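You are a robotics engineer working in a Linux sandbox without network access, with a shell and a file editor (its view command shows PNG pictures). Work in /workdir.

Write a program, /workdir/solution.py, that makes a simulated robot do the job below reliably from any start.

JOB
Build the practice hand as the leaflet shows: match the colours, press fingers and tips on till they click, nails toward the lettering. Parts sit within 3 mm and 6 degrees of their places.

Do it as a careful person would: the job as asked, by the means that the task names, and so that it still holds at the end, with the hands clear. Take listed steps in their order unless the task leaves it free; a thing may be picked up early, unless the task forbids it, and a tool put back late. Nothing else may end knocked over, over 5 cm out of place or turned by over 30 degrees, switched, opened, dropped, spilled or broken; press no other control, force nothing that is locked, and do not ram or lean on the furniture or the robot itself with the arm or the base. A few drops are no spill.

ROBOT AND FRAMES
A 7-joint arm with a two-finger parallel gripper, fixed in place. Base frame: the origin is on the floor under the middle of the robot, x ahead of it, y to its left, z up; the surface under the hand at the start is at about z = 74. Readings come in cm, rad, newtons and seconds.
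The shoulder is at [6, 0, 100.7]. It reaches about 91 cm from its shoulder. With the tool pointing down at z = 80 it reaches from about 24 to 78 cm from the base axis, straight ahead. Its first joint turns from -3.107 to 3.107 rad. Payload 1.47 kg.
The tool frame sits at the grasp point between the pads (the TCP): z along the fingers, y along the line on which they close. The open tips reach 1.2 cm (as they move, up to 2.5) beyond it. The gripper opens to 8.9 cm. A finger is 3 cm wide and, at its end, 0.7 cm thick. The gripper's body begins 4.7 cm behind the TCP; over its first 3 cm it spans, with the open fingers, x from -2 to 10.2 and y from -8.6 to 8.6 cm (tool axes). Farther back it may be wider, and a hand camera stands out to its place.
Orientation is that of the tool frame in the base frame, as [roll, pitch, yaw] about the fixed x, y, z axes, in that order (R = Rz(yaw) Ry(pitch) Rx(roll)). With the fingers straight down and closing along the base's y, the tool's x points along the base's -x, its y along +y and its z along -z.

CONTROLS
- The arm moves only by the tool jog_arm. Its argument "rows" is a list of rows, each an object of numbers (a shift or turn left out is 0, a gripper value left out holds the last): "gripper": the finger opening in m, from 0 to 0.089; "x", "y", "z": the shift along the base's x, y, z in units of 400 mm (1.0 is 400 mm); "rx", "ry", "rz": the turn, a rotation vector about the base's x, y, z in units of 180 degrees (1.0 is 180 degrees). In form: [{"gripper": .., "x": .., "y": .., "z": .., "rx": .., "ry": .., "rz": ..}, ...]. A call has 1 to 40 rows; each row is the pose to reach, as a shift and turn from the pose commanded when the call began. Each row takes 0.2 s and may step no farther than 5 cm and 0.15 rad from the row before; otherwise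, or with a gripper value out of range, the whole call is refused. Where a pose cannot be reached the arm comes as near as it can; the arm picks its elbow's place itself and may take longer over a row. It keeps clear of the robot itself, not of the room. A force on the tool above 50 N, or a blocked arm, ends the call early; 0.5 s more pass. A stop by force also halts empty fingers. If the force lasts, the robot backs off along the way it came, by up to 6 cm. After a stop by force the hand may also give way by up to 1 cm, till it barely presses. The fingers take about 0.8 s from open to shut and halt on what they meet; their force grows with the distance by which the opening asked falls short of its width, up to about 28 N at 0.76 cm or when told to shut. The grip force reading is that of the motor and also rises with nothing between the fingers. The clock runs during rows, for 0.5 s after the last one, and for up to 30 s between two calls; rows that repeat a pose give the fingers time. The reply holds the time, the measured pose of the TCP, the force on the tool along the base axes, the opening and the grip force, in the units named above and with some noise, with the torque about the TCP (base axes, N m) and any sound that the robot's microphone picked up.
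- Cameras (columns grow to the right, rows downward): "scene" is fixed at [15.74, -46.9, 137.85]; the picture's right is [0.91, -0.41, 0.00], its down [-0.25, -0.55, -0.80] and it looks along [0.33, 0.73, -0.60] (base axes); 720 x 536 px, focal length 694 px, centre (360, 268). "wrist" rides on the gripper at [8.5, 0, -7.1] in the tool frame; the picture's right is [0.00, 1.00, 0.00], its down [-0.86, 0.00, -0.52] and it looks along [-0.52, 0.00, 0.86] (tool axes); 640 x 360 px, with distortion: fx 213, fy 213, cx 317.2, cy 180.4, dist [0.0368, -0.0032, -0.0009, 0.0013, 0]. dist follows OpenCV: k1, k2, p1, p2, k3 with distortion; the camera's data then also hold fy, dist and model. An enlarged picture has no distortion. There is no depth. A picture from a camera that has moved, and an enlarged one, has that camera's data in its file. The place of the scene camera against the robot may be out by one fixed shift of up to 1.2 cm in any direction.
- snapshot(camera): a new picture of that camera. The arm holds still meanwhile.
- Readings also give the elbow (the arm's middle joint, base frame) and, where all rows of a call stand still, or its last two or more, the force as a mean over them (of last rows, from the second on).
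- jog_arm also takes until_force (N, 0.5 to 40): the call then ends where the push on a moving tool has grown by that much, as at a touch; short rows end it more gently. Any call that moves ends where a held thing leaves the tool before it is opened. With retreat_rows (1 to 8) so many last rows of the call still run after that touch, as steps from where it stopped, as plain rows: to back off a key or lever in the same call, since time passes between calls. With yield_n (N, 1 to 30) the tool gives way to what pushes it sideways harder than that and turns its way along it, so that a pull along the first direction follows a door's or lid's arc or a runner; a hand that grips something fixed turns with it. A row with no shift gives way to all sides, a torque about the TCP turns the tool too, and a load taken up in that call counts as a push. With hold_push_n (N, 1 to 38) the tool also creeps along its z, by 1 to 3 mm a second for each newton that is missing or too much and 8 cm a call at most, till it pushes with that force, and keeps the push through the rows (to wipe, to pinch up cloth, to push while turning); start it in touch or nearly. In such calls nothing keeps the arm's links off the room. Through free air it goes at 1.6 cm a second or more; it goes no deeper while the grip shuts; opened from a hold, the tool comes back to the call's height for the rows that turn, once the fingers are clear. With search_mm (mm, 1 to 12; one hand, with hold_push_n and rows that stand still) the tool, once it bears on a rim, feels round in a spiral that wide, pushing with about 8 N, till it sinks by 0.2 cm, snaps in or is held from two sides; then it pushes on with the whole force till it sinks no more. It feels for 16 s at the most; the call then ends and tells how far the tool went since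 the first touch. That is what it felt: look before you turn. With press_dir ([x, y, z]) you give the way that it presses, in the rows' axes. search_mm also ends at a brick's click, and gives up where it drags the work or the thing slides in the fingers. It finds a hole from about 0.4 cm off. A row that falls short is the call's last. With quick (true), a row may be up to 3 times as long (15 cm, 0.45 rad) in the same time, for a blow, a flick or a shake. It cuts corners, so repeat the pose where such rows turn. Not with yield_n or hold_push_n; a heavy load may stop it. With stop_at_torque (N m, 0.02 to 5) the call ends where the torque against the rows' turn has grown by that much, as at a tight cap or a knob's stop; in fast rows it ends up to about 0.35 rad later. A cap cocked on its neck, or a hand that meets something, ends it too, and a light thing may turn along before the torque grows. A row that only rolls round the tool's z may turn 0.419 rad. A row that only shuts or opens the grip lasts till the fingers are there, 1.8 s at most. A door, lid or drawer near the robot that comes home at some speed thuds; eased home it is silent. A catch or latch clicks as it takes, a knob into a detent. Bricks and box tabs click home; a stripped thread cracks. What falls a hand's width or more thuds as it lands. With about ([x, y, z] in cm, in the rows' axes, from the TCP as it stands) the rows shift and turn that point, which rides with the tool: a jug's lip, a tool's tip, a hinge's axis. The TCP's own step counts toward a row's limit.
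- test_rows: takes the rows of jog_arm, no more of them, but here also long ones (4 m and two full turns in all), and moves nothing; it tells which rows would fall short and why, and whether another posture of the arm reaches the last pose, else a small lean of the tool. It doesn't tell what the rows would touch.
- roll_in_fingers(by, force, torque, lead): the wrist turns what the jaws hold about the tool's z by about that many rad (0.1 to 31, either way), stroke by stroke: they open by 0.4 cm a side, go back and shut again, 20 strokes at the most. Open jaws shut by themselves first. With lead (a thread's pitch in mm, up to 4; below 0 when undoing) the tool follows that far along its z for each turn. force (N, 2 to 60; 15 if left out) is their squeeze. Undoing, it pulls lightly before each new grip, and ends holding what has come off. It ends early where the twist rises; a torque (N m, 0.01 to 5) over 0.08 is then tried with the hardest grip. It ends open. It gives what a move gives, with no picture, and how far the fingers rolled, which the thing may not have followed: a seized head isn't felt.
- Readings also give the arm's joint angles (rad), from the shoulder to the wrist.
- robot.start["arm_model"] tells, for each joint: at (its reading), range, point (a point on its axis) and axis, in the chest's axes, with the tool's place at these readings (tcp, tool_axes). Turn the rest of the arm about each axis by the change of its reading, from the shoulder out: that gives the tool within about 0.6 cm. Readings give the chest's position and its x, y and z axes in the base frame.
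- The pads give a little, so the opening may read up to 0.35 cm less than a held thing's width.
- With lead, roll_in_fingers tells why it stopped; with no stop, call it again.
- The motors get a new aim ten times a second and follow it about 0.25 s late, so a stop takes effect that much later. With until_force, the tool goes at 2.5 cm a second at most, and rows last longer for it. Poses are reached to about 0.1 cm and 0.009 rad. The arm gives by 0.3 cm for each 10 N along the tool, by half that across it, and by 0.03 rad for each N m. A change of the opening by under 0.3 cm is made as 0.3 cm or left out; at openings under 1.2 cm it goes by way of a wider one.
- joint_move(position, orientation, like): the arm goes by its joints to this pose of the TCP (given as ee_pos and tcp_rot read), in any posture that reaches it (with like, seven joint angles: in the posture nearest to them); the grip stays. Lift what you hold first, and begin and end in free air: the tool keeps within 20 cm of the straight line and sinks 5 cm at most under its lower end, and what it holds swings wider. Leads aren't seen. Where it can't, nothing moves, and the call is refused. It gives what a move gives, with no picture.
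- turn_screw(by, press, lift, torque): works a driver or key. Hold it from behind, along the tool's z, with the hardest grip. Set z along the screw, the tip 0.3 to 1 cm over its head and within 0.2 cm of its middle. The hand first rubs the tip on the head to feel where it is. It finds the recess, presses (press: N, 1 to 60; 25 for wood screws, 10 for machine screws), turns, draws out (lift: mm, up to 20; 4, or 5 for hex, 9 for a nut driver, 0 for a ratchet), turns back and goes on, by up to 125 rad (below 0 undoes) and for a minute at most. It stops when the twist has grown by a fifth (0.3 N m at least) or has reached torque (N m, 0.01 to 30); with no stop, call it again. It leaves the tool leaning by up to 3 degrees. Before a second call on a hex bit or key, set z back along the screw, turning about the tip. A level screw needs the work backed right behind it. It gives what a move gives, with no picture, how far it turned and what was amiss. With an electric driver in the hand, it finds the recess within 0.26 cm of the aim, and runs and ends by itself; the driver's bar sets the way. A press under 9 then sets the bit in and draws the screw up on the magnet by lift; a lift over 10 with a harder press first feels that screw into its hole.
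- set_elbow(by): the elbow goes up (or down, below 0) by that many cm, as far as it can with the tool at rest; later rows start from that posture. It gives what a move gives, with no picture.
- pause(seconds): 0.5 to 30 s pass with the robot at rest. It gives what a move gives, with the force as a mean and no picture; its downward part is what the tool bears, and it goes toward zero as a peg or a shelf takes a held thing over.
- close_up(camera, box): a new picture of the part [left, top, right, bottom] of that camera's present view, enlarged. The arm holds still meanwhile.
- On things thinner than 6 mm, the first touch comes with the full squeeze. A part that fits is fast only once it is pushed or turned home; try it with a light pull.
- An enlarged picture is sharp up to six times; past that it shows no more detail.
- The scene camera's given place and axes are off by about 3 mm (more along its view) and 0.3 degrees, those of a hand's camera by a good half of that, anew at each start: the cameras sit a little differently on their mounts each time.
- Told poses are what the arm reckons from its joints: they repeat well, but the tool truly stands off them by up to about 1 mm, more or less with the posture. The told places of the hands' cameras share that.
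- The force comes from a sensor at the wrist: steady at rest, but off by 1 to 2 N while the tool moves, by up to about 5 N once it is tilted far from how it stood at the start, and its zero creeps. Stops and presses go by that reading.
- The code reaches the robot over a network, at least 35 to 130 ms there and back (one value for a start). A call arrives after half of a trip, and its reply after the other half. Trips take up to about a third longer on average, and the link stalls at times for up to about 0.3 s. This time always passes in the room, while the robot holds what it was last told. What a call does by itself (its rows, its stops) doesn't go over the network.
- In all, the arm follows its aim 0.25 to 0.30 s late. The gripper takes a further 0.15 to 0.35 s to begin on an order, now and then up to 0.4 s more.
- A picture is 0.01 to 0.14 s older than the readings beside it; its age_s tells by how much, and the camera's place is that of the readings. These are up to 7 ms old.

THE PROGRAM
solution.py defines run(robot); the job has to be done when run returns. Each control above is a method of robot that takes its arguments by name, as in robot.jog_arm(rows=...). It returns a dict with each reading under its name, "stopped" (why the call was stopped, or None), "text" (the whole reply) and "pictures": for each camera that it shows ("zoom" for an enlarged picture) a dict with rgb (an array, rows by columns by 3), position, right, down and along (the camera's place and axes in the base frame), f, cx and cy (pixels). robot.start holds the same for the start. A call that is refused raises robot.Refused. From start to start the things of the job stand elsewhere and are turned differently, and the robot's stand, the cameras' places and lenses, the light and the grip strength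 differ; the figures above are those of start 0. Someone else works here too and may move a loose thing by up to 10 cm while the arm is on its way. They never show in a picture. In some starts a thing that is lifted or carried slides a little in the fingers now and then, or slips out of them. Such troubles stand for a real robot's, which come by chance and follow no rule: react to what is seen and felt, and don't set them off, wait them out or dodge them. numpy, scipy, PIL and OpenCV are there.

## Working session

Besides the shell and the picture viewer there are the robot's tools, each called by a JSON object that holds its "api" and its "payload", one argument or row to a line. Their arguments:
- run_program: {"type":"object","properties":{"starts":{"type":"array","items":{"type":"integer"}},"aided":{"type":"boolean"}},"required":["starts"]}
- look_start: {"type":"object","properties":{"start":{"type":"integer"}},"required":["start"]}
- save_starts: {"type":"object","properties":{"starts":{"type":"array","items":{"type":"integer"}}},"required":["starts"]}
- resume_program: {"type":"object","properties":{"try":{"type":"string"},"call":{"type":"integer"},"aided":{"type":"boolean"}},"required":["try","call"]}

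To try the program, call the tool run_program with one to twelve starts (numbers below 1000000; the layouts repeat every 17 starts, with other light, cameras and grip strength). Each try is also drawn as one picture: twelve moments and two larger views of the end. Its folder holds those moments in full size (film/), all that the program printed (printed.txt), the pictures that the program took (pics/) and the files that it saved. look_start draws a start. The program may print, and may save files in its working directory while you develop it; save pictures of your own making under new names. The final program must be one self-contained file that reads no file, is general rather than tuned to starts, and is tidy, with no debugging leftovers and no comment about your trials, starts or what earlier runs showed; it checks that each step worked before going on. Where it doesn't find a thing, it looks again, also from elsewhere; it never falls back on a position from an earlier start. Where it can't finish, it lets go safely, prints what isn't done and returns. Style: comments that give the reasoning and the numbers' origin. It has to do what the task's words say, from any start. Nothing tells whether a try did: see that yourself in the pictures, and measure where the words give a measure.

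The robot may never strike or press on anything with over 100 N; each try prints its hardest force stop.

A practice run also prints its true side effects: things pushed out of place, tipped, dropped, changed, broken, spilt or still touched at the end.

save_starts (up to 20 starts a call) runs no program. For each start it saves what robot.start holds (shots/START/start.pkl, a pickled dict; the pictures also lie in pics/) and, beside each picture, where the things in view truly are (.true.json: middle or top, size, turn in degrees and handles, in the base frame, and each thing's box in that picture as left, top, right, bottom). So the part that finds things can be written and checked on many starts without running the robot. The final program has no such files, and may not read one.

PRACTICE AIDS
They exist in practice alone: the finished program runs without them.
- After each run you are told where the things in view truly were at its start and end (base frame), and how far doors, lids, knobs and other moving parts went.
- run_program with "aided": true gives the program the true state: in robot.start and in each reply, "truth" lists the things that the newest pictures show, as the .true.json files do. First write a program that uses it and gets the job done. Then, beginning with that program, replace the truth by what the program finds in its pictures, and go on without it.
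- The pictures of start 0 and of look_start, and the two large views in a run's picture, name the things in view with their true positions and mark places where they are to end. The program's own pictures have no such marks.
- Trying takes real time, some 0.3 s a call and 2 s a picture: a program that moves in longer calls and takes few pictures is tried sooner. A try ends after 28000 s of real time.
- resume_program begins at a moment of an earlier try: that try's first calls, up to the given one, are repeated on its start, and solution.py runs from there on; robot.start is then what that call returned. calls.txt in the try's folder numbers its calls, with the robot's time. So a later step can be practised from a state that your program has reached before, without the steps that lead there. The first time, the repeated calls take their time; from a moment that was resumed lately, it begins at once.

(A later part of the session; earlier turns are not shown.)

```bash
cd /workdir; cat src/a_head.py src/b_shapes.py src/c_vision.py
```

```text
"""Builds the practice hand of the leaflet: ring, palm, thumb, its tip, fingers, tips.

Units are cm, degrees and newtons; a pose is a 4 x 4 matrix in the robot's base frame.
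"""
import functools
import itertools
from collections import Counter, namedtuple

import cv2
import numpy as np
from scipy.spatial import ConvexHull
from scipy.spatial.transform import Rotation

X, Y, Z = np.eye(3)


# ---------------------------------------------------------------- poses

def turn(axis, degrees):
    """The pose that turns about a unit axis through the origin."""
    return frame(cv2.Rodrigues(np.radians(degrees) * np.asarray(axis, float))[0])


def frame(axes=None, origin=(0, 0, 0)):
    pose = np.eye(4)
    if axes is not None:
        pose[:3, :3] = axes
    pose[:3, 3] = origin
    return pose


def shift(*xyz):
    return frame(origin=xyz[0] if len(xyz) == 1 else xyz)


def inverse(pose):
    return frame(pose[:3, :3].T, -pose[:3, :3].T @ pose[:3, 3])


def carry(pose, points):
    return np.asarray(points, float) @ pose[:3, :3].T + pose[:3, 3]


def unit(vector):
    return vector / np.maximum(np.linalg.norm(vector, axis=-1, keepdims=True), 1e-12)


def rotvec(axes):
    return Rotation.from_matrix(axes[:3, :3]).as_rotvec()


def heading(vector):
    return np.degrees(np.arctan2(vector[1], vector[0]))


def angle(a, b):
    return np.degrees(np.arccos(np.clip(unit(a) @ unit(b), -1, 1)))


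def apart(a, b):
    return np.linalg.norm(a[:3, 3] - b[:3, 3])


def twist(a, b):
    return np.degrees(np.linalg.norm(rotvec(inverse(a) @ b)))


def wrap(degrees):
    return (degrees + 180) % 360 - 180


def nudge(pose, step, about):
    """The pose shifted by step[:3] and turned by the rotation vector step[3:] about a point."""
    return shift(about + step[:3]) @ frame(cv2.Rodrigues(step[3:])[0]) @ shift(-about) @ pose


def upright(origin, yaw):
    return shift(origin) @ turn(Z, yaw)


def lying(origin, towards, roll=0.0):
    """A pose whose z is level and points to the heading; with no roll its -y is on top."""
    return shift(origin) @ turn(Z, towards - 90) @ turn(X, -90) @ turn(Z, roll)


# ---------------------------------------------------------------- shapes

class Solid:
    """A rigid shape: a union of convex pieces (colour, corners), and sharp edges on its faces
    (start, end, the face's normal) that show within its outline.  Its outline is trusted
    from the height lowest up."""

    def __init__(self, pieces, creases=(), lowest=-np.inf):
        self.lowest = lowest
        self.colours = [colour for colour, _ in pieces]
        self.corners = [np.asarray(corners, float) for _, corners in pieces]
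        self.creases = list(creases)
        self.planes = [np.unique(ConvexHull(c).equations.round(4), axis=0).astype(np.float32)
                       for c in self.corners]
        self.balls = [(c.mean(0), np.linalg.norm(c - c.mean(0), axis=1).max())
                      for c in self.corners]
        self.points = np.vstack(self.corners)
        self.middle = (self.points.min(0) + self.points.max(0)) / 2
        self.radius = np.linalg.norm(self.points - self.middle, axis=1).max()

    def contains(self, pose, points):
        local = carry(inverse(pose), points)
        return np.any([np.all(local @ planes[:, :3].T + planes[:, 3] < 0, axis=1)
                       for planes in self.planes], axis=0)

    def cast(self, pose, eye, rays):
        """How far each unit ray goes till it meets the shape, and which piece it meets."""
        eye, rays = carry(inverse(pose), eye), rays @ pose[:3, :3]
        depth, met = np.full(len(rays), np.inf), np.full(len(rays), -1)
        for piece, (planes, (centre, radius)) in enumerate(zip(self.planes, self.balls)):
            along = rays @ (centre - eye)
            near = np.flatnonzero(np.sum((centre - eye) ** 2) - along ** 2 < radius ** 2)
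            if not len(near):
                continue
            slope = rays[near].astype(np.float32) @ planes[:, :3].T
            slope[np.abs(slope) < 1e-7] = 1e-7
            reach = -(planes[:, :3] @ eye + planes[:, 3]).astype(np.float32) / slope
            enter = np.where(slope < 0, reach, -np.inf).max(1)
            leave = np.where(slope > 0, reach, np.inf).min(1)
            hit = (enter < leave) & (enter > 0) & (enter < depth[near])
            depth[near[hit]], met[near[hit]] = enter[hit], piece
        return depth, met


def oval(z, a, b=None, x=0.0, power=2.0, count=24):
    """A level ring of points; a power over 2 makes it squarer than an ellipse."""
    t = np.arange(count) * 2 * np.pi / count
    c, s = (np.sign(v) * np.abs(v) ** (2 / power) for v in (np.cos(t), np.sin(t)))
    return np.column_stack([x + a * c, (a if b is None else b) * s, np.full(count, float(z))])


def block(xs, ys, zs):
    return np.array(list(itertools.product(xs, ys, zs)), float)


def loft(colour, rings):
    return [(colour, np.vstack(pair)) for pair in zip(rings, rings[1:])]


def rectangle(a, b, z, normal):
    corners = np.array([[a, b, z], [-a, b, z], [-a, -b, z], [a, -b, z]], float)
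    return [(corners[i - 1], corners[i], normal) for i in range(4)]


def peg(colour, x, z, radius=None, height=None):
    radius, height = radius or PEG_RADIUS, height or PEG_HEIGHT
    return colour, np.vstack([oval(z, radius, x=x, count=16),
                              oval(z + height - PEG_CHAMFER[1], radius, x=x, count=16),
                              oval(z + height, radius - PEG_CHAMFER[0], x=x, count=16)])


# The kit's sizes, measured in enlarged pictures.  Each part has its origin in the middle of
# its underside and z up as it is built in; the nails and the lettering face -y.
COLOURS = ("red", "orange", "green", "blue", "purple")
PEG_RADIUS, PEG_HEIGHT, PEG_CHAMFER = 0.4, 1.1, (0.11, 0.16)
FINGER_LENGTH = dict(red=2.2, orange=4.2, green=5.4, blue=4.7, purple=2.83)
FINGER_RADII = dict(red=(1.075, 1.0), orange=(0.96, 0.88), green=(0.96, 0.88),
                    blue=(0.96, 0.88), purple=(0.87, 0.81))      # at the foot and at the top
FINGER_SWELL = (-0.02, 0.04)           # off that taper at 0.28 and 0.62 of the length
TIP_RADIUS = dict(red=1.01, orange=0.89, green=0.89, blue=0.89, purple=0.815)
TIP_PROFILE = ((0.05, 1.0), (1.5, 0.99), (2.11, 0.886), (2.51, 0.66), (2.73, 0.354))
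NAIL_OUTLINE = ((0.94, 0.51), (1.2, 0.76), (1.8, 0.725), (2.6, 0.785), (3.22, 0.63), (3.64, 0.32))
NAIL_RISE, NAIL_BEND, NAIL_THICK = 0.1, 0.585, 0.08
PALM_PEGS = dict(red=(-6.2, 5.6), orange=(-3.3, 9.0), green=(-1.1, 9.0),
                 blue=(1.1, 9.0), purple=(3.3, 9.0))              # x and z of their feet
PALM_PROFILE = ((0.0, 2.5, 1.8), (1.2, 2.46, 1.79), (2.3, 2.7, 1.73), (3.5, 3.26, 1.7),
                (5.3, 4.1, 1.6), (7.55, 4.5, 1.45), (9.0, 4.47, 1.13))     # z and the half axes
PALM_POWER = 2.85
STUMP_PROFILE = ((1.87, -2.2, 0.96, 1.14), (3.55, -4.4, 1.6, 1.35), (4.75, -5.48, 1.6, 1.27),
                 (5.6, -6.18, 1.13, 1.1))                         # z, x, and the half axes
RING_SIZE, RING_POWER = (2.9, 2.2, 1.4), 2.6
RING_PROFILE = ((0.0, 0.13), (0.3, 0.0), (1.1, 0.0), (1.4, 0.13))          # z and the inset
SLOT = (1.15, 0.55)
BASE_SIZE, BASE_CROWN = (7.75, 6.2, 1.5), 1.8      # its top is domed
POST, POST_CHAMFER = (1.1, 0.5, 5.4), (0.15, 0.22)
BOARD_THICK = 0.8
# The two boards: half sizes, and their pins' places, radius and height.
BOARDS = (((9.5, 12.5), [(x, y) for x in (-6, 0, 6) for y in (7.8, -2.7)]
           + [(x, y) for x in (-3, 3) for y in (2.8, -7.2)], 0.35, 0.8),
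          ((9.0, 10.0), [(1.0, 4.5)], 0.5, 1.6))


def finger_solid(colour):
    length, (foot, top) = FINGER_LENGTH[colour], FINGER_RADII[colour]
    waist, knuckle = (oval(s * length, foot + (top - foot) * s + swell)
                      for s, swell in zip((0.28, 0.62), FINGER_SWELL))
    return Solid([("skin", np.vstack([oval(0, foot - 0.04), oval(0.05, foot), waist])),
                  ("skin", np.vstack([waist, knuckle, oval(length - 0.05, top),
                                      oval(length, top - 0.04)])),
                  peg(colour, 0, length)])


def tip_solid(colour):
    r = TIP_RADIUS[colour]
    body = np.vstack([oval(0, r - 0.04)] + [oval(z, r * k) for z, k in TIP_PROFILE])

    def nail_line(across):
        return [[across * half * r, -r - NAIL_RISE + inner + NAIL_BEND * r * (across * half) ** 2, z]
                for z, half in NAIL_OUTLINE for inner in (0, NAIL_THICK)]

    return Solid([("skin", body)] + loft(colour, [nail_line(t) for t in np.linspace(-1, 1, 5)]))


def palm_solid():
    return Solid(loft("skin", [oval(z, a, b, power=PALM_POWER, count=32)
                               for z, a, b in PALM_PROFILE])
                 + loft("skin", [oval(z, a, b, x) for z, x, a, b in STUMP_PROFILE])
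                 + [peg(colour, x, z) for colour, (x, z) in PALM_PEGS.items()])


def ring_solid():
    a, b, height = RING_SIZE
    rings = [oval(z, a - inset, b - inset, power=RING_POWER, count=40) for z, inset in RING_PROFILE]
    # The lower half of the polished rim mirrors what the ring lies on.
    return Solid([("gold", np.vstack(rings))], rectangle(*SLOT, height, Z), lowest=height / 2)


def base_solid():
    a, b, height = BASE_SIZE
    x, y, top = POST
    c, drop = POST_CHAMFER
    disc = np.vstack([oval(0, a - 0.3, b - 0.3, count=64), oval(height, a, b, count=64),
                      oval(BASE_CROWN, 0.4 * a, 0.4 * b)])
    post = np.vstack([block((-x, x), (-y, y), (BASE_CROWN, top - drop)),
                      block((c - x, x - c), (c - y, y - c), (top,))])
    return Solid([("black", disc), (None, post)],
                 rectangle(x - c, y - c, top, Z) + rectangle(x, y, top - drop, Z))


def board_solid(half_sizes):
    a, b = half_sizes
    return Solid([("board", block((-a, a), (-b, b), (0, BOARD_THICK)))])


def pins_solid(places, radius, height):
    return Solid([(None, peg(None, x, BOARD_THICK, radius, height)[1] + [0, y, 0]) for x, y in places])


def leaflet_solid():
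    """A tent card with its origin in the middle of its front edge."""
    return Solid([("white", [(x, y, z) for x in (-21, 21) for y, z in ((0, 0), (13.4, 26.5), (19.3, 0))])])


# The jaws in the tool frame, from enlarged pictures: a rubber pad on a plate with a rib behind.
# Each layer: half width, from and to (out from the pad's face), set-back at the tip, rounding.
JAW_LAYERS = ((1.465, 0.0, 0.2, 0.11, 0.28), (1.58, 0.2, 0.7, 0.0, 0.34), (0.8, 0.7, 1.35, 0.95, 0.02))
JAW_LENGTH, JAW_LINK, JAW_PIVOT = 4.1, 5.45, (0.93, -2.95)


def jaw_tip(opening):
    """How far the tips reach beyond the TCP: the jaws swing on parallel links."""
    return JAW_PIVOT[1] + np.sqrt(JAW_LINK ** 2 - (opening / 2 - JAW_PIVOT[0]) ** 2)


def jaws_solid(opening):
    tip, pieces = jaw_tip(opening), []
    for side, (half, inner, outer, back, r) in itertools.product((-1, 1), JAW_LAYERS):
        edge = [(half, tip - JAW_LENGTH)] + [(half - r + r * np.cos(t), tip - back - r + r * np.sin(t))
                                             for t in np.radians([0, 30, 60, 90])]
        pieces.append(("black" if half > 1 else None, [(x * sign, side * (opening / 2 + y), z) for x, z in edge
                                 for sign in (-1, 1) for y in (inner, outer)]))
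    return Solid(pieces, lowest=tip - 2.5)


def hand_pieces(opening):
    """The rest of the hand in the tool frame, as convex pieces with 2 mm to spare."""
    swing = np.degrees(np.arcsin((opening / 2 - JAW_PIVOT[0]) / JAW_LINK))
    tip, half = jaw_tip(opening), opening / 2
    knuckle = carry(shift(0, 3.5, -8.8) @ turn(X, -swing),
                    [[0, -1.5, 0], [0, 1.3, -0.5], [0, 3.0, 4.4], [0, 2.6, 5.2], [0, -1.5, 6.0]])[:, 1:]
    finger = [(half + 0.3, tip - 3.4), (half + 1.9, tip - 3.4), (half + 3.4, tip - 5.2),
              (half + 0.3, tip - 6.0)]
    links = [np.array([(x, side * y, z) for y, z in profile for x in (-1.6, 1.6)])
             for side in (-1, 1) for profile in (knuckle, finger)]
    body = np.vstack([block((-2.3, 2.3), (-5.2, 5.2), (-4.5,)), block((-3.9, 3.9), (-5.2, 5.2), (-15,))])
    box = block((-5.6, -3.0), (-1.8, 1.8), (-7.7, -12.1))
    camera = np.array([(x, y, -z) for x, z in ((7.1, 7.4), (9.5, 6.1), (11.1, 8.8), (8.8, 10.2))
                       for y in (-1.6, 1.6)])
    bracket = np.vstack([block((8.5,), (-1, 1), (-8.3, -10.3)), block((3.0,), (-1, 1), (-12, -14.2))])
    flange = np.vstack([oval(z, 4.3, 6.2, count=12) for z in (-15, -19)])
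    return links + [body, box, camera, bracket, flange]


def knuckles_solid(opening):
    """The links and the body behind the jaws, which hide a part of the hand camera's view."""
    return Solid([(None, piece) for piece in hand_pieces(opening)[:5]])


# ---------------------------------------------------------------- pictures

def ramp(value, low, high):
    """0 at low, 1 at high (either may be the greater one)."""
    return np.clip((value - low) / (high - low), 0, 1)


class View:
    """An undistorted picture with its camera's pose (x right, y down, z along).  The gains undo
    the camera's colour cast; hand lists what rode with the camera, as (solid, pose)."""

    def __init__(self, picture, pose, gains=(1, 1, 1), hand=()):
        raw = cv2.GaussianBlur(picture["rgb"].astype(np.float32), (0, 0), 0.7)
        self.rgb, self.clipped = raw * np.float32(gains), ramp(raw[..., 0], 232, 250)
        self.hand = list(hand)
        self.shaded = 0.0         # how far an edge counts without its colour, 0 to 1
        self.pose, self.eye = pose, pose[:3, 3]
        self.f, self.centre = picture["f"], np.array([picture["cx"], picture["cy"]])
        self.size = np.array(self.rgb.shape[1::-1])
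        self.maps = {}

    def project(self, points):
        local = (np.asarray(points, float) - self.eye) @ self.pose[:3, :3]
        return self.centre + self.f * local[..., :2] / np.maximum(local[..., 2:], 1e-3)

    def rays(self, pixels):
        flat = (np.asarray(pixels, float) - self.centre) / self.f
        return unit(np.concatenate([flat, np.ones_like(flat[..., :1])], -1)) @ self.pose[:3, :3].T

    def on_level(self, pixels, z):
        rays = self.rays(pixels)
        return self.eye + rays * (z - self.eye[2]) / np.minimum(rays[..., 2:], -1e-3)

    def scale(self, point):
        """Pixels to the cm at a point."""
        return self.f / max((point - self.eye) @ self.pose[:3, 2], 1e-3)

    def shows(self, pixels, margin=0):
        return np.all((pixels >= margin) & (pixels < self.size - margin), axis=-1)

    def read(self, image, pixels):
        """The image at a two-dimensional array of places; pixel i spans i to i + 1."""
        return cv2.remap(image, (pixels - 0.5).astype(np.float32), None, cv2.INTER_LINEAR,
                         borderMode=cv2.BORDER_REPLICATE)

    def logs(self):
        if "logs" not in self.maps:
            self.maps["logs"] = cv2.split(np.log(cv2.GaussianBlur(self.rgb, (0, 0), 0.7) + 6))
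        return self.maps["logs"]

    def balance(self):
        """Gives the green boards their usual colour, if they show, and returns the gains.  They
        are known by how their colour ratios differ from the commonest ones, the wood's."""
        r, g, b = self.logs()
        u, v, lit = r - g, g - b, g > 4.2
        counts, us, vs = np.histogram2d(u[lit], v[lit], (60, 50), ((0, 0.6), (0.2, 0.7)))
        i, j = np.unravel_index(cv2.GaussianBlur(counts, (0, 0), 1.5).argmax(), counts.shape)
        board = (np.hypot(u - us[i] + 0.38, v - vs[j] + 0.22) < 0.11) & lit
        board = cv2.erode(board.astype(np.uint8), np.ones((3, 3))) > 0
        if board.sum() < 1500:
            return np.ones(3)
        gains = np.array([114, 135, 118]) / np.median(self.rgb[board], axis=0)
        self.rgb, self.maps = self.rgb * np.float32(gains), {}
        return gains

    def share(self, colour):
        """How surely each pixel has a colour, 0 to 1.  The ratios u = ln(R/G) and v = ln(G/B)
        do not change with shade; the limits lie between the materials' measured clusters."""
        if colour not in self.maps:
            r, g, b = self.logs()
            u, v = r - g, g - b
            # Skin is pinker than wood by 0.13.  Where the red clips, the blue alone tells.
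            pink = np.maximum(u - 0.7 * v, self.clipped * (0.34 - v))
            lit = ramp(np.maximum(np.maximum(r, g), b), 3.3, 3.7)
            rules = dict(
                red=lambda: (ramp(u, 0.5, 0.75), ramp(v / (abs(u) + 0.01), 0.5, 0.3),
                             ramp(v, -0.45, -0.25), lit),
                orange=lambda: (ramp(u - 0.12 * v, 0.42, 0.56), lit,
                                ramp(v / (abs(u) + 0.01), 0.3, 0.5)),
                green=lambda: (ramp(u, 0.05, -0.1), ramp(v - u, 0.45, 0.7), ramp(v, 0.15, 0.3)),
                blue=lambda: (ramp(v, -0.05, -0.3), ramp(u, 0.15, 0.0)),
                purple=lambda: (ramp(v, -0.02, -0.25), ramp(u, 0.05, 0.2),
                                ramp(u + 2 * v, 0.6, 0.3)),
                gold=lambda: (ramp(v - u, 0.2, 0.4), ramp(v, 0.45, 0.6), ramp(u, -0.12, -0.02)),
                board=lambda: (ramp(u, 0.02, -0.08), ramp(v - u, 0.7, 0.45), ramp(v, -0.1, 0.03)),
                skin=lambda: (ramp(pink, 0.03, 0.1), ramp(u, 0.7, 0.5), ramp(v, -0.02, 0.1),
                              ramp(r, 3.9, 4.3)),
                wood=lambda: (ramp(abs(u - 0.7 * v), 0.16, 0.08), ramp(v, 0.15, 0.25),
                              ramp(v, 0.75, 0.6), ramp(r, 3.9, 4.3)),
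                white=lambda: (ramp(abs(u - 0.04), 0.12, 0.08), ramp(abs(v - 0.06), 0.17, 0.1),
                               ramp(g, 4.2, 4.5)),
                black=lambda: (np.maximum(ramp(r, 4.4, 4.0), ramp(v, 0.22, 0.12)
                                          * ramp(abs(u - 0.04), 0.13, 0.08)),))
            self.maps[colour] = np.prod(rules[colour](), axis=0)
        return self.maps[colour]

    def blobs(self, colour, least):
        """Pixel lists of a colour's patches of so many pixels at least, the largest first."""
        count, labels, stats, _ = cv2.connectedComponentsWithStats(
            (self.share(colour) > 0.5).astype(np.uint8))
        order = [i for i in 1 + np.argsort(-stats[1:, 4]) if stats[i, 4] >= least]
        return [np.argwhere(labels == i)[:, ::-1] + 0.5 for i in order[:20]]


def first_met(things, eye, rays):
    """Depth and colour of what each ray meets first among things, given as (solid, pose)."""
    depth, colours = np.full(len(rays), np.inf), np.full(len(rays), "", object)
    for solid, pose in things:
        to = carry(pose, solid.middle) - eye
        if np.any(to @ to - (rays @ to) ** 2 < solid.radius ** 2):
            reach, piece = solid.cast(pose, eye, rays)
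            nearer = reach < depth
            depth[nearer] = reach[nearer]
            colours[nearer] = np.array(solid.colours, object)[piece[nearer]]
    return depth, colours


def outline(solid, pose, view, others=()):
    """Points (in the solid's frame) at which its edges should show in a view, with their
    outward normals in the picture and the colour within ("" for a crease)."""
    spacing = max(3.0, view.scale(carry(pose, solid.middle)) * min(solid.radius, 4) / 25)
    points, normals, colours = [], [], []

    def along(corners, pixels, colour):
        steps = np.diff(pixels, axis=0)
        lengths = np.linalg.norm(steps, axis=1)
        ends = np.cumsum(lengths)
        at = np.arange(spacing / 2, ends[-1], max(spacing, ends[-1] / 300))
        edge = np.searchsorted(ends, at)
        part = 1 - (ends[edge] - at) / lengths[edge]
        points.append(corners[edge] + part[:, None] * (corners[edge + 1] - corners[edge]))
        normals.append(unit(steps[edge][:, ::-1] * [1, -1]))
        colours.extend([colour] * len(at))

    for colour, corners in zip(solid.colours, solid.corners):
        if colour:
            pixels = view.project(carry(pose, corners))
            hull = cv2.convexHull(pixels.astype(np.float32), returnPoints=False)[:, 0]
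            hull = np.append(hull, hull[0])
            along(corners[hull], pixels[hull], colour)
    for start, end, normal in solid.creases:
        if unit(view.eye - carry(pose, start)) @ pose[:3, :3] @ normal > 0.2:
            ends = np.array([0.9 * start + 0.1 * end, 0.1 * start + 0.9 * end])
            along(ends, view.project(carry(pose, ends)), "")
    points, normals, colours = np.vstack(points), np.vstack(normals), np.array(colours, object)
    pixels = view.project(carry(pose, points))
    keep = view.shows(pixels, 4) & (points[:, 2] > solid.lowest)
    points, normals, colours, pixels = points[keep], normals[keep], colours[keep], pixels[keep]
    # An edge shows where its own colour lies just within it, and neither that colour nor
    # anything nearer lies just beyond it.
    away = np.linalg.norm(carry(pose, points) - view.eye, axis=1)
    rays = view.rays(np.vstack([pixels - normals, pixels + 1.5 * normals]))
    depth, met = (a.reshape(2, -1) for a in first_met([(solid, pose), *others, *view.hand], view.eye, rays))
    edge = (met[0] == colours) & (met[1] != colours) & (depth[1] > away - 0.12)
    keep = np.where(colours == "", depth.min(0) > away - 0.4, edge & (depth[0] > away - 1.5))
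    return points[keep], normals[keep], colours[keep]


def find_edges(view, pixels, normals, colours, reach, scale):
    """How far out along each normal the edge lies, within reach pixels (nan where none)."""
    width = 2 + int(scale > 50)
    # A body's rim takes on the colour of its surroundings: look up to 1.2 mm within it.
    within = width + 1 + int(0.12 * scale)
    steps = np.arange(-int(reach) - within - width, int(reach) + 3 * width + 1)
    places = pixels[:, None] + steps[:, None] * normals[:, None]
    rgb = view.read(view.rgb, places)

    def sides(profile):
        sums = np.cumsum(profile, axis=1)
        means = (sums[:, width:] - sums[:, :-width]) / width
        return means[:, :-width], means[:, width:]

    middles = steps[width:-width] + 0.5
    change = np.linalg.norm(np.subtract(*sides(np.sqrt(rgb))), axis=2)
    score = change / (change + 0.7)
    for colour in set(colours) - {""}:
        own = colours == colour
        inner, outer = sides(view.read(view.share(colour), places[own]))
        inner = cv2.dilate(inner, np.ones((1, within)), anchor=(within - 1, 0))
        outer = cv2.erode(outer, np.ones((1, width)), anchor=(0, 0))
        score[own] *= view.shaded + (1 - view.shaded) * np.maximum(inner - outer, 0)
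    score *= (1 - 0.4 * (middles / (reach + 1)) ** 2) * (np.abs(middles) <= reach + 0.5)
    best = score.argmax(1)
    # The colours tell which edge it is; the steepest change beside it tells just where.
    close = np.clip(best[:, None] + np.arange(-2, 3), 0, len(middles) - 1)
    weight = np.linalg.norm(np.subtract(*sides(rgb)), axis=2)[np.arange(len(best))[:, None], close]
    weight = np.maximum(weight - 0.6 * weight.max(1, keepdims=True), 1e-6)
    offset = (weight * middles[close]).sum(1) / weight.sum(1)
    found = score.max(1) > np.where(colours == "", 0.35, 0.15)
    return np.where(found & view.shows(pixels + offset[:, None] * normals, 2), offset, np.nan)


def fit(solid, pose, views, prior, others=(), reaches=(0.5, 0.35, 0.2, 0.12, 0.08)):
    """Moves a solid till its edges lie on those of the views.  prior(pose) gives what is known
    beforehand, as errors in standard deviations.  Returns the pose and the share of the edges
    that were found in place (the mean over its colours, so that a peg counts as a body does)."""
    for reach in (*reaches, None):
        about = carry(pose, solid.middle)
        rows, errors, hits = [], [], {}
        for view in views:
            scale = view.scale(about)
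            if not view.shows(view.project(about), -scale * solid.radius) or scale > 1000:
                continue
            points, normals, colours = outline(solid, pose, view, others)
            if len(points) < 8:
                continue
            points = carry(pose, points)
            pixels = view.project(points)
            span = max(2.0, (reach or reaches[-1]) * scale)
            offset = find_edges(view, pixels, normals, colours, span, scale)
            found = np.isfinite(offset)
            offset = np.nan_to_num(offset)
            for colour in set(colours):
                good = found & (np.abs(offset) < max(1.5, 0.05 * scale))
                hits.setdefault(colour, []).extend(good[colours == colour])
            slope = np.stack([np.sum((view.project(points + 0.01 * axis) - pixels) * normals, 1)
                              for axis in (X, Y, Z)], 1) / 0.01
            # Errors of neighbouring points go together: a view counts as 30 points, each good
            # to half a pixel and 0.1 mm, or to a part of the span while that is wide.
            sigma = 0.5 + 0.01 * scale + 0.1 * span
            weight = found * np.sqrt(30 / max(len(points), 30) / (1 + (3 * offset / span) ** 2))
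            rows.append(np.hstack([slope, np.cross(points - about, slope)]) * weight[:, None] / sigma)
            errors.append(offset * weight / sigma)
        if not rows:
            return pose, 0.0
        if reach is None:
            counts = np.sqrt([len(h) for h in hits.values()])
            return pose, float(np.average([np.mean(h) for h in hits.values()], weights=counts))
        known = prior(pose)
        rows.append(np.stack([prior(nudge(pose, 1e-4 * e, about)) - known for e in np.eye(6)], 1) / 1e-4)
        lever = min(3, solid.radius / 2)
        rows.append(np.diag([1, 1, 1, lever, lever, lever]) / reach)     # no leaps beyond what was searched
        errors += [-known, np.zeros(6)]
        pose = nudge(pose, np.linalg.lstsq(np.vstack(rows), np.hstack(errors), rcond=None)[0], about)


def near(guess, cm, degrees):
    """A prior: the pose is within so many cm and degrees of a guess, along the guess's axes."""
    back = inverse(guess)

    def prior(pose):
        local = back @ pose
        return np.hstack([local[:3, 3] / cm, np.degrees(cv2.Rodrigues(local[:3, :3])[0][:, 0]) / degrees])
    return prior
```

```bash
cd /workdir; cat src/d_find.py src/e_arm.py src/f_robot.py
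```

```text
# ---------------------------------------------------------------- recognising the parts

class Part:
    """A part of the kit and what is known about it."""

    def __init__(self, kind, colour, solid):
        self.kind, self.colour, self.solid = kind, colour, solid
        self.name = f"{colour} {kind}" if colour else kind
        self.pose = None          # where it was last seen; None while it is not known
        self.built = False        # on its post or peg
        self.home = False         # felt to be all the way down, and heard to click if it should
        self.misses = []          # tool poses at which taking it from there has failed
        self.right = False        # seen on its seat after that
        self.doubts = 0           # how often it has seemed to slide in the jaws
        self.jams = 0             # how often it has failed to go on
        # Points well within each piece: they must show the piece's colour from any side.
        self.probes = {}
        for own, corners in zip(solid.colours, solid.corners):
            if own:
                extremes = corners[np.hstack([corners.argmin(0), corners.argmax(0)])]
                self.probes.setdefault(own, []).extend(0.6 * extremes + 0.4 * corners.mean(0))

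    def centre(self, pose=None):
        return carry(self.pose if pose is None else pose, self.solid.middle)

    def stands(self):
        return angle(self.pose[:3, 2], Z) < 30


def make_parts():
    """The parts in the order of the leaflet."""
    def both(colours):
        return ([Part("finger", c, finger_solid(c)) for c in colours]
                + [Part("tip", c, tip_solid(c)) for c in colours])
    return ([Part("base", None, base_solid()), Part("ring", None, ring_solid()),
             Part("palm", None, palm_solid())] + both(COLOURS[:1]) + both(COLOURS[1:]))


def resting(part, guess, height_known=0.5, pitch_known=0.15):
    """A prior for a part at rest about as guessed: upright on the flat, or lying, perhaps
    with one end on a pin or on a board's edge."""
    level = part.kind != "ring" and angle(guess[:3, 2], Z) < 30
    up, height = inverse(guess)[:3, :3] @ Z, part.centre(guess)[2]

    def prior(pose):
        lean = pose[:2, 2] / 0.003 if level else (pose[2, :3] - up) / [0.5, 0.5, pitch_known]
        return np.append(lean, (part.centre(pose)[2] - height) / height_known)
    return prior


def likeness(part, poses, view):
    """A quick test of many poses: how well the probes show their colours."""
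    poses, score = np.array(poses), 0.0
    any_own = np.max([view.share(colour) for colour in part.probes], axis=0)
    for colour, probes in part.probes.items():
        pixels = view.project(np.einsum("nij,pj->npi", poses[:, :3, :3], probes) + poses[:, None, :3, 3])
        # A piece may hide another, so any colour of the part earns half.
        shown = (view.read(view.share(colour), pixels) + view.read(any_own, pixels)) / 2
        share = 1.0 if colour == "skin" else 0.6 / max(len(part.probes) - 1, 1)
        score = score + share * np.mean(shown * view.shows(pixels), axis=1)
    return score / (1.6 if "skin" in part.probes else 0.6)


def patches(view, colour, z, least, most):
    """A colour's patches as points on the level z, those of a fitting area (cm2) only."""
    for pixels in view.blobs(colour, 6):
        points = view.on_level(pixels, z)
        middle = points.mean(0)
        ray = unit(middle - view.eye)
        area = len(pixels) * (ray @ view.pose[:3, 2]) / view.scale(middle) ** 2
        if least <= area <= most and ray[2] < -0.3:
            yield points


def anchored(poses, anchor, view, pixel):
    """The poses, moved level so that their anchor point shows at a pixel."""
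    return [shift(view.on_level(pixel, carry(p, anchor)[2]) - carry(p, anchor)) @ p for p in poses]


def guesses(part, view, floor):
    """Groups of poses for a part on the level floor, a group for each mark of it in a view."""
    headings = range(0, 360, 15)
    if part.kind == "finger":
        anchor = (FINGER_LENGTH[part.colour] + PEG_HEIGHT / 2) * Z
        for points in patches(view, part.colour, floor + 1, 0.08, 1.6):
            pixel = view.project(points).mean(0)
            yield anchored([upright(floor * Z, 0)], anchor, view, pixel)
            yield anchored([lying((floor + 0.95) * Z, h) for h in headings], anchor, view, pixel)
    elif part.kind == "tip":
        for points in patches(view, part.colour, floor + 1, 0.08, 4.5):
            pixel = view.project(points).mean(0)
            for lies, rolls in ((False, [0]), (True, [125, -125]), (True, [0, 60, -60, 180])):
                poses = [lying((floor + 0.9) * Z, h, roll) if lies else upright(floor * Z, h)
                         for h in headings for roll in rolls]
                # The whole nail may show, or just its free end.
                yield [p for z in (2.2, 2.6, 3.0) for p in anchored(poses, [0, -0.8, z], view, pixel)]
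    elif part.kind == "palm":
        for colour, (x, z) in PALM_PEGS.items():
            anchor = [x, 0, z + PEG_HEIGHT / 2]
            for points in patches(view, colour, floor + 5, 0.08, 1.6):
                pixel = view.project(points).mean(0)
                yield anchored([upright(floor * Z, h) for h in range(0, 360, 5)], anchor, view, pixel)
                yield anchored([lying((floor + 1.4) * Z, h, roll) for h in range(0, 360, 5)
                                for roll in (0, 180)], anchor, view, pixel)
    elif part.kind == "ring":
        for points in patches(view, "gold", floor + 1, 6, 35):
            for more in (0, 45, 90, 135):
                yield [upright([*points.mean(0)[:2], floor], long_axis(points) + more)]
    else:
        for points in patches(view, "black", floor + 1, 70, 220):
            yield [upright([*points.mean(0)[:2], floor], long_axis(points))]


def long_axis(points):
    return heading(np.linalg.eigh(np.cov(points[:, :2].T))[1][:, 1])


def hidden(point, view, others, slack):
    """Whether a point is out of a view, or lies more than slack behind something else."""
    depth = first_met([*others, *view.hand], view.eye, unit(point - view.eye)[None])[0][0]
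    return depth < np.linalg.norm(point - view.eye) - slack or not view.shows(view.project(point), 5)


def overlaps(part, pose, others):
    """Whether a part at a pose would lie within other things."""
    probes = carry(pose, next(iter(part.probes.values())))
    return any(solid.contains(at, probes).mean() > 0.3 for solid, at in others)


def in_sight(part, view, others):
    """Whether a view shows enough of a part to tell if it is still there."""
    probes = carry(part.pose, np.vstack(list(part.probes.values())))
    probes = probes[::len(probes) // 20 + 1]
    return (view.scale(part.centre()) > 9 and view.shows(view.project(probes), 8).all()
            and np.mean([hidden(probe, view, others, 0.5) for probe in probes]) < 0.3)


def search(part, views, floor, others=()):
    """Poses at which the views show a part, as (quality, pose), the best first."""
    tries = []
    for view in views:
        for poses in guesses(part, view, floor):
            scores = likeness(part, poses, view)
            pose = poses[scores.argmax()]
            if (scores.max() > 0.55 and not overlaps(part, pose, others)
                    and not hidden(part.centre(pose), view, others, part.solid.radius)):
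                tries.append((scores.max(), pose, view))
    tries.sort(key=lambda t: -t[0])
    fits, begun = [], []
    for _, pose, view in tries:
        if len(begun) < 10 and not any(alike(part, pose, other, 0.4, 12) for other in begun):
            begun.append(pose)
            prior = resting(part, pose)
            pose, quality = fit(part.solid, pose, [view], prior, others, (0.6, 0.5, 0.35, 0.2))
            if quality > 0.3 and not overlaps(part, pose, others):
                fits.append((quality, pose, prior))
    fits.sort(key=lambda t: -t[0])
    found, begun = [], []
    for _, pose, prior in fits:
        if len(begun) < 4 and not any(alike(part, pose, other, 0.3, 10) for other in begun):
            begun.append(pose)
            found.append(fit(part.solid, pose, views, prior, others)[::-1])
    return sorted(found, key=lambda t: -t[0])


def alike(part, a, b, cm, degrees):
    """Whether two poses of a part are the same within limits, as far as its shape tells."""
    across = angle(a[:3, 0], b[:3, 0])
    across = dict(finger=0, ring=min(across, 180 - across)).get(part.kind, across)
    return (np.linalg.norm(part.centre(a) - part.centre(b)) < cm
            and max(angle(a[:3, 2], b[:3, 2]), across) < degrees)


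# ---------------------------------------------------------------- recognising the rest

def roughness(pose, points, views, colour=None):
    """The fine contrast at some points of a thing, relative to its brightness there; nan where
    no view shows them all (in the colour, if one is given)."""
    seen = []
    for view in views:
        pixels = view.project(carry(pose, points))[None]
        scale = view.scale(carry(pose, points[0]))
        if scale > 8 and view.shows(pixels, 2).all() and (
                colour is None or view.read(view.share(colour), pixels).mean() > 0.85):
            grey = view.rgb[..., 1]
            fine, coarse = (view.read(cv2.blur(grey, (int(1 + cm * scale),) * 2), pixels)
                            for cm in (0.1, 1.0))
            seen.append(np.std(fine - coarse) / (coarse.mean() + 20))
    return np.mean(seen) if seen else np.nan


def lettering(base, views):
    """How much more print the base shows on its -y side than on the other; 0 if not seen."""
    strip = block(np.arange(-2.7, 2.7, 0.1), np.arange(-4.8, -3.2, 0.1), (BASE_SIZE[2],))
    near_side, far_side = (roughness(base @ turn(Z, yaw), strip, views) for yaw in (0, 180))
    return np.nan_to_num(near_side - far_side)


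def flat(guess, height_known):
    """A prior for a thing that stands flat at about the guess's height."""
    return lambda pose: np.append(pose[:2, 2] / 0.002, (pose[2, 3] - guess[2, 3]) / height_known)


def find_boards(views, level):
    """The poses of the two boards, up to half a turn; None for one that is not seen."""
    fits = []
    for view in views:
        for points in patches(view, "board", level + BOARD_THICK, 120, 600):
            middle, _, yaw = cv2.minAreaRect(points[:, :2].astype(np.float32))
            for which, more in itertools.product((0, 1), (0, 90)):
                guess = upright([*middle, level], yaw + more)
                pose, quality = fit(board_solid(BOARDS[which][0]), guess, [view], flat(guess, 0.05),
                                    reaches=(2, 1.5, 1, 0.6, 0.4))
                fits.append((quality, which, pose))
    found = [None, None]
    for quality, which, pose in sorted(fits, key=lambda t: -t[0]):
        other = found[1 - which]
        if quality > 0.45 and found[which] is None and (other is None or apart(other, pose) > 15):
            found[which] = pose
    return found


def face_pins(board, pose, views):
    """The board's pose or the half-turned one, whichever has its pins where some show."""
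    _, places, _, height = board
    spot = block(np.linspace(-0.6, 0.6, 9), np.linspace(-0.6, 0.6, 9), (BOARD_THICK + height / 2,))

    def evidence(pose):      # a plain board is rough by about 0.01, one with a pin by 0.08
        return np.nansum([min(roughness(pose @ shift(x, y, 0), spot, views, "board"), 0.07) - 0.04
                          for x, y in places])
    return max(pose, pose @ turn(Z, 180), key=evidence)


def find_leaflet(views, base):
    """The leaflet's pose, from its white face with wood before it and beside it; or None."""
    solid = leaflet_solid()
    inside = [(x, 0.45 * up, 0.89 * up) for x in np.linspace(-19.5, 19.5, 9) for up in (1.5, 3)]
    before = [(x, -1.5, 0) for x in np.linspace(-19.5, 19.5, 9)]
    beside = [(x, 0.45 * up, 0.89 * up) for x in (-23, 23) for up in (1, 3, 5)]
    places = base[:3, 3] + block(np.arange(-46, 47, 1.5), np.arange(-46, 47, 1.5), (0,))
    best = (0.0, None)
    for yaw in range(0, 360, 4):
        axes = turn(Z, yaw)[:3, :3]
        away = (places - base[:3, 3]) @ axes
        ahead = places[(away[:, 1] > 7) & (away[:, 1] < 35) & (np.abs(away[:, 0]) < 25)]
        score = 1.0
        for colour, probes in (("white", inside), ("wood", before), ("wood", beside)):
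            pixels = [view.project(ahead[:, None] + probes @ axes.T) for view in views]
            seen = sum(view.shows(p) for view, p in zip(views, pixels))
            shown = sum(view.read(view.share(colour), p) * view.shows(p) for view, p in zip(views, pixels))
            score = score * np.mean((shown + 0.1) / (seen + 0.2), axis=1)
        best = max(best, (score.max(), upright(ahead[score.argmax()], yaw)), key=lambda t: t[0])
    if best[0] > 0.4:
        return fit(solid, best[1], views, flat(best[1], 0.05), reaches=(1.5, 1, 0.6))[0]


# ---------------------------------------------------------------- the arm's kinematics

class Chain:
    """The arm's joints, from robot.start["arm_model"]."""
    MAST = 1.7        # rad of the first joint: beyond it the elbow meets the mast on the stand

    def __init__(self, start):
        model = start["arm_model"]
        chest = frame(np.array(start["chest axes"]).T, start["chest position"])
        self.zero = np.array(model["at"])
        self.low, self.high = np.array(model["range"]).T
        self.points = carry(chest, model["point"])
        self.axes = unit(np.array(model["axis"]) @ chest[:3, :3].T)
        self.tool = chest @ frame(Rotation.from_matrix(np.array(model["tool_axes"]).T).as_matrix(),
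                                  model["tcp"])
        self.shoulder = self.points[0]

    def forward(self, joints):
        """The tool's pose, and a point on each joint's axis and that axis."""
        axes, origin = np.eye(3), np.zeros(3)
        points, directions = np.empty((7, 3)), np.empty((7, 3))
        for i, change in enumerate(joints - self.zero):
            points[i], directions[i] = axes @ self.points[i] + origin, axes @ self.axes[i]
            axes = axes @ cv2.Rodrigues(change * self.axes[i])[0]
            origin = points[i] - axes @ self.points[i]
        return frame(axes, origin) @ self.tool, points, directions

    def easy(self, joints, slack=0.0):
        """Whether the elbow is up and bent, the wrist bent the usual way and all joints are off
        their stops.  Between such postures the arm moves without flips."""
        return (joints[0] < self.MAST + slack and abs(joints[2]) < 1.0 and joints[3] > 0.7 - slack
                and abs(joints[4]) < 2.6 and joints[5] > 0.25 - slack and abs(joints[6]) < 2.85 + slack)

    @staticmethod
    def strain(joints):
        """A cost for postures near a stretched elbow, a straight wrist or the wrist's stops."""
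        return (0.5 * max(0, 1.0 - joints[3]) + 0.3 * max(0, abs(joints[4]) - 1.2) + 0.5 * max(0, 0.6 - joints[5])
                + 0.02 * abs(joints[6]) + 0.4 * max(0, abs(joints[6]) - 2.2))

    def solve(self, pose, joints, margin=0.06):
        """Joint angles for a pose, from a first guess on, or None.  The spare freedom goes to
        keeping the elbow up (the third joint near zero) and off the mast."""
        joints = np.array(joints, float)
        for attempt in range(40):
            tool, points, axes = self.forward(joints)
            # 30 cm weigh as much as a radian.
            error = np.append((pose[:3, 3] - tool[:3, 3]) / 30,
                              cv2.Rodrigues(pose[:3, :3] @ tool[:3, :3].T)[0])
            if attempt > 3 + 6 * (joints[0] > self.MAST - 0.2) and np.abs(error).max() < 1e-3:
                return joints
            slope = np.hstack([np.cross(axes, tool[:3, 3] - points) / 30, axes]).T
            back = slope.T @ np.linalg.inv(slope @ slope.T + 1e-3 * np.eye(6))
            wish = np.zeros(7)
            wish[[0, 2]] = -np.array([3 * max(0, joints[0] - self.MAST + 0.2), 0.4 * joints[2]]) * (attempt < 12)
            step = back @ (error - slope @ wish) + wish
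            joints += step * min(1, 0.5 / (np.abs(step).max() + 1e-9))
            joints[[4, 6]] = np.radians(wrap(np.degrees(joints[[4, 6]])))
            joints[:6] = np.clip(joints, self.low + margin, self.high - margin)[:6]
        return None


# ---------------------------------------------------------------- the robot

DOWN = np.diag([-1.0, 1, -1, 1])


def tool_pose(tcp, yaw, tilt=0.0):
    """Fingers down, the camera on the side away from the heading yaw; a tilt swings the
    fingers toward the camera's side, which lifts the camera."""
    return shift(tcp) @ turn(Z, yaw) @ turn(Y, tilt) @ DOWN


def camera_pose(picture):
    axes = np.array([picture["right"], picture["down"], picture["along"]]).T
    return frame(Rotation.from_matrix(axes).as_matrix(), picture["position"])


class Arm:
    """The controls, with poses as matrices."""

    def __init__(self, robot):
        self.robot, self.chain, self.clicks = robot, Chain(robot.start), 0
        self.note(robot.start)
        self.lens = robot.start["pictures"]["wrist"]
        self.mount, self.gains = inverse(self.tool) @ camera_pose(self.lens), np.ones(3)

    def note(self, reply, aim=None, underway=False):
        """Takes in a reply.  Rows count from the commanded pose, the aim, and the tool scatters
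        about that by 0.5 mm; so the aim is kept as long as the tool bears it out."""
        self.reply = reply
        self.tool = frame(Rotation.from_euler("xyz", reply["tcp_rot"]).as_matrix(), reply["ee_pos"])
        self.joints, self.opening = np.array(reply["joint angles"]), reply["opening"]
        self.clicks += any(sound in str(reply.get("heard")) for sound in ("snap", "click"))
        kept = aim is not None and not reply["stopped"] and (
            underway or apart(aim, self.tool) < 0.14 and twist(aim, self.tool) < 0.8)
        self.aim, self.still = aim if kept else self.tool, False

    def settle(self):
        """The reply to a move comes while the tool still swings by up to 1 mm: waits for it to
        stand.  The next rows then count from where it really is."""
        if not self.still:
            self.note(self.robot.pause(seconds=0.5))
            self.still = True

    def jog(self, *stops, opening=None, step=4.8, **options):
        """Straight moves from stop to stop, in rows of so many cm at most."""
        poses = []
        for start, end in zip((self.aim, *stops), stops):
            move = np.append(end[:3, 3] - start[:3, 3], rotvec(end @ inverse(start)))
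            count = int(max(np.linalg.norm(move[:3]) / step, np.linalg.norm(move[3:]) / 0.145)) + 1
            poses += [nudge(start, move * (i + 1) / count, start[:3, 3]) for i in range(count)]
        grip = {} if opening is None else dict(gripper=float(np.clip(opening / 100, 0, 0.089)))
        while poses:
            moves = [np.append((pose[:3, 3] - self.aim[:3, 3]) / 40, rotvec(pose @ inverse(self.aim)) / np.pi)
                     for pose in poses[:40]]
            # A rotation vector flips at half a turn: end the call before that.
            moves = list(itertools.takewhile(lambda move: np.linalg.norm(move[3:]) < 0.95, moves))
            rows = [dict(zip(("x", "y", "z", "rx", "ry", "rz"), move.tolist()), **grip) for move in moves]
            aim, poses = poses[len(rows) - 1], poses[len(rows):]
            self.note(self.robot.jog_arm(rows=rows, **options), aim, bool(poses))
            if self.reply["stopped"]:
                return

    def grip(self, opening):
        self.jog(self.aim, opening=opening)

    def push(self, newtons, rows=5):
        """Pushes straight down with a force, for so many rows.  Under load the arm strays outward
        and the palm tips on its post: the tool has to give way sideways, or a part jams."""
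        self.note(self.robot.jog_arm(rows=[dict(z=0.0)] * rows, hold_push_n=newtons, yield_n=2,
                                     press_dir=[0, 0, -1]))

    def camera(self, tool=None):
        return (self.tool if tool is None else tool) @ self.mount

    def view(self, point, radius):
        """An enlarged picture from the hand's camera that shows a ball about a point."""
        self.settle()
        local = carry(inverse(self.camera()), point)
        flat = local[:2] / max(local[2], 1.0)
        lens = self.lens
        middle = [lens["cx"], lens["cy"]] + lens["f"] * flat * (1 + lens["dist"][0] * (flat @ flat))
        size = np.array(lens["rgb"].shape[1::-1])
        wanted = lens["f"] * radius / max(local[2], 1.0) * np.sqrt(1 + flat @ flat)
        half = size * np.clip(wanted / size[1], 1 / 12, 1 / 2)     # sharp up to six times
        middle = np.clip(middle, half, size - half)
        reply = self.robot.close_up(camera="wrist", box=np.append(middle - half, middle + half).tolist())
        # The camera's place comes from the tool's pose, not from the picture's data: the two
        # differ by about 1 mm, and it is the tool that has to be aimed.
        hand = [(jaws_solid(self.opening), self.tool), (knuckles_solid(self.opening), self.tool)]
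        return View(reply["pictures"]["zoom"], self.camera(), self.gains, hand)

    def calibrate(self):
        """Finds how the hand's camera sits on its mount, from the jaws that it sees."""
        self.grip(4.0)
        view = self.view(carry(self.tool, [0, 0, 1.8]), 1.9)
        jaws, view.hand = view.hand[0], []
        # The mount is told to 0.2 degrees, but only to 2 or 3 mm.
        seen, quality = fit(*jaws, [view], near(self.tool, 0.3, 0.05),
                            reaches=(0.5, 0.4, 0.3, 0.2, 0.1, 0.05, 0.04))
        TRACE("jaws", quality, (inverse(self.tool) @ seen)[:3, 3])
        if quality > 0.7:
            self.mount = inverse(seen) @ view.pose
        return quality > 0.7

    def lift_elbow(self):
        """The arm lets its elbow drift sideways, and then its wrist may flip: sets it up again."""
        best = self.chain.solve(self.tool, self.joints)
        if best is not None:
            sag = self.chain.forward(best)[1][3, 2] - self.chain.forward(self.joints)[1][3, 2]
            if sag > 0.6:
                self.note(self.robot.set_elbow(by=float(sag) + 2), self.aim)
                TRACE("elbow", sag, self.joints - best)

    def swing(self, pose, joints):
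        """Goes to a pose by the joints, which also sets the posture."""
        self.note(self.robot.joint_move(
            position=pose[:3, 3].tolist(), like=joints.tolist(),
            orientation=Rotation.from_matrix(pose[:3, :3]).as_euler("xyz").tolist()))
```

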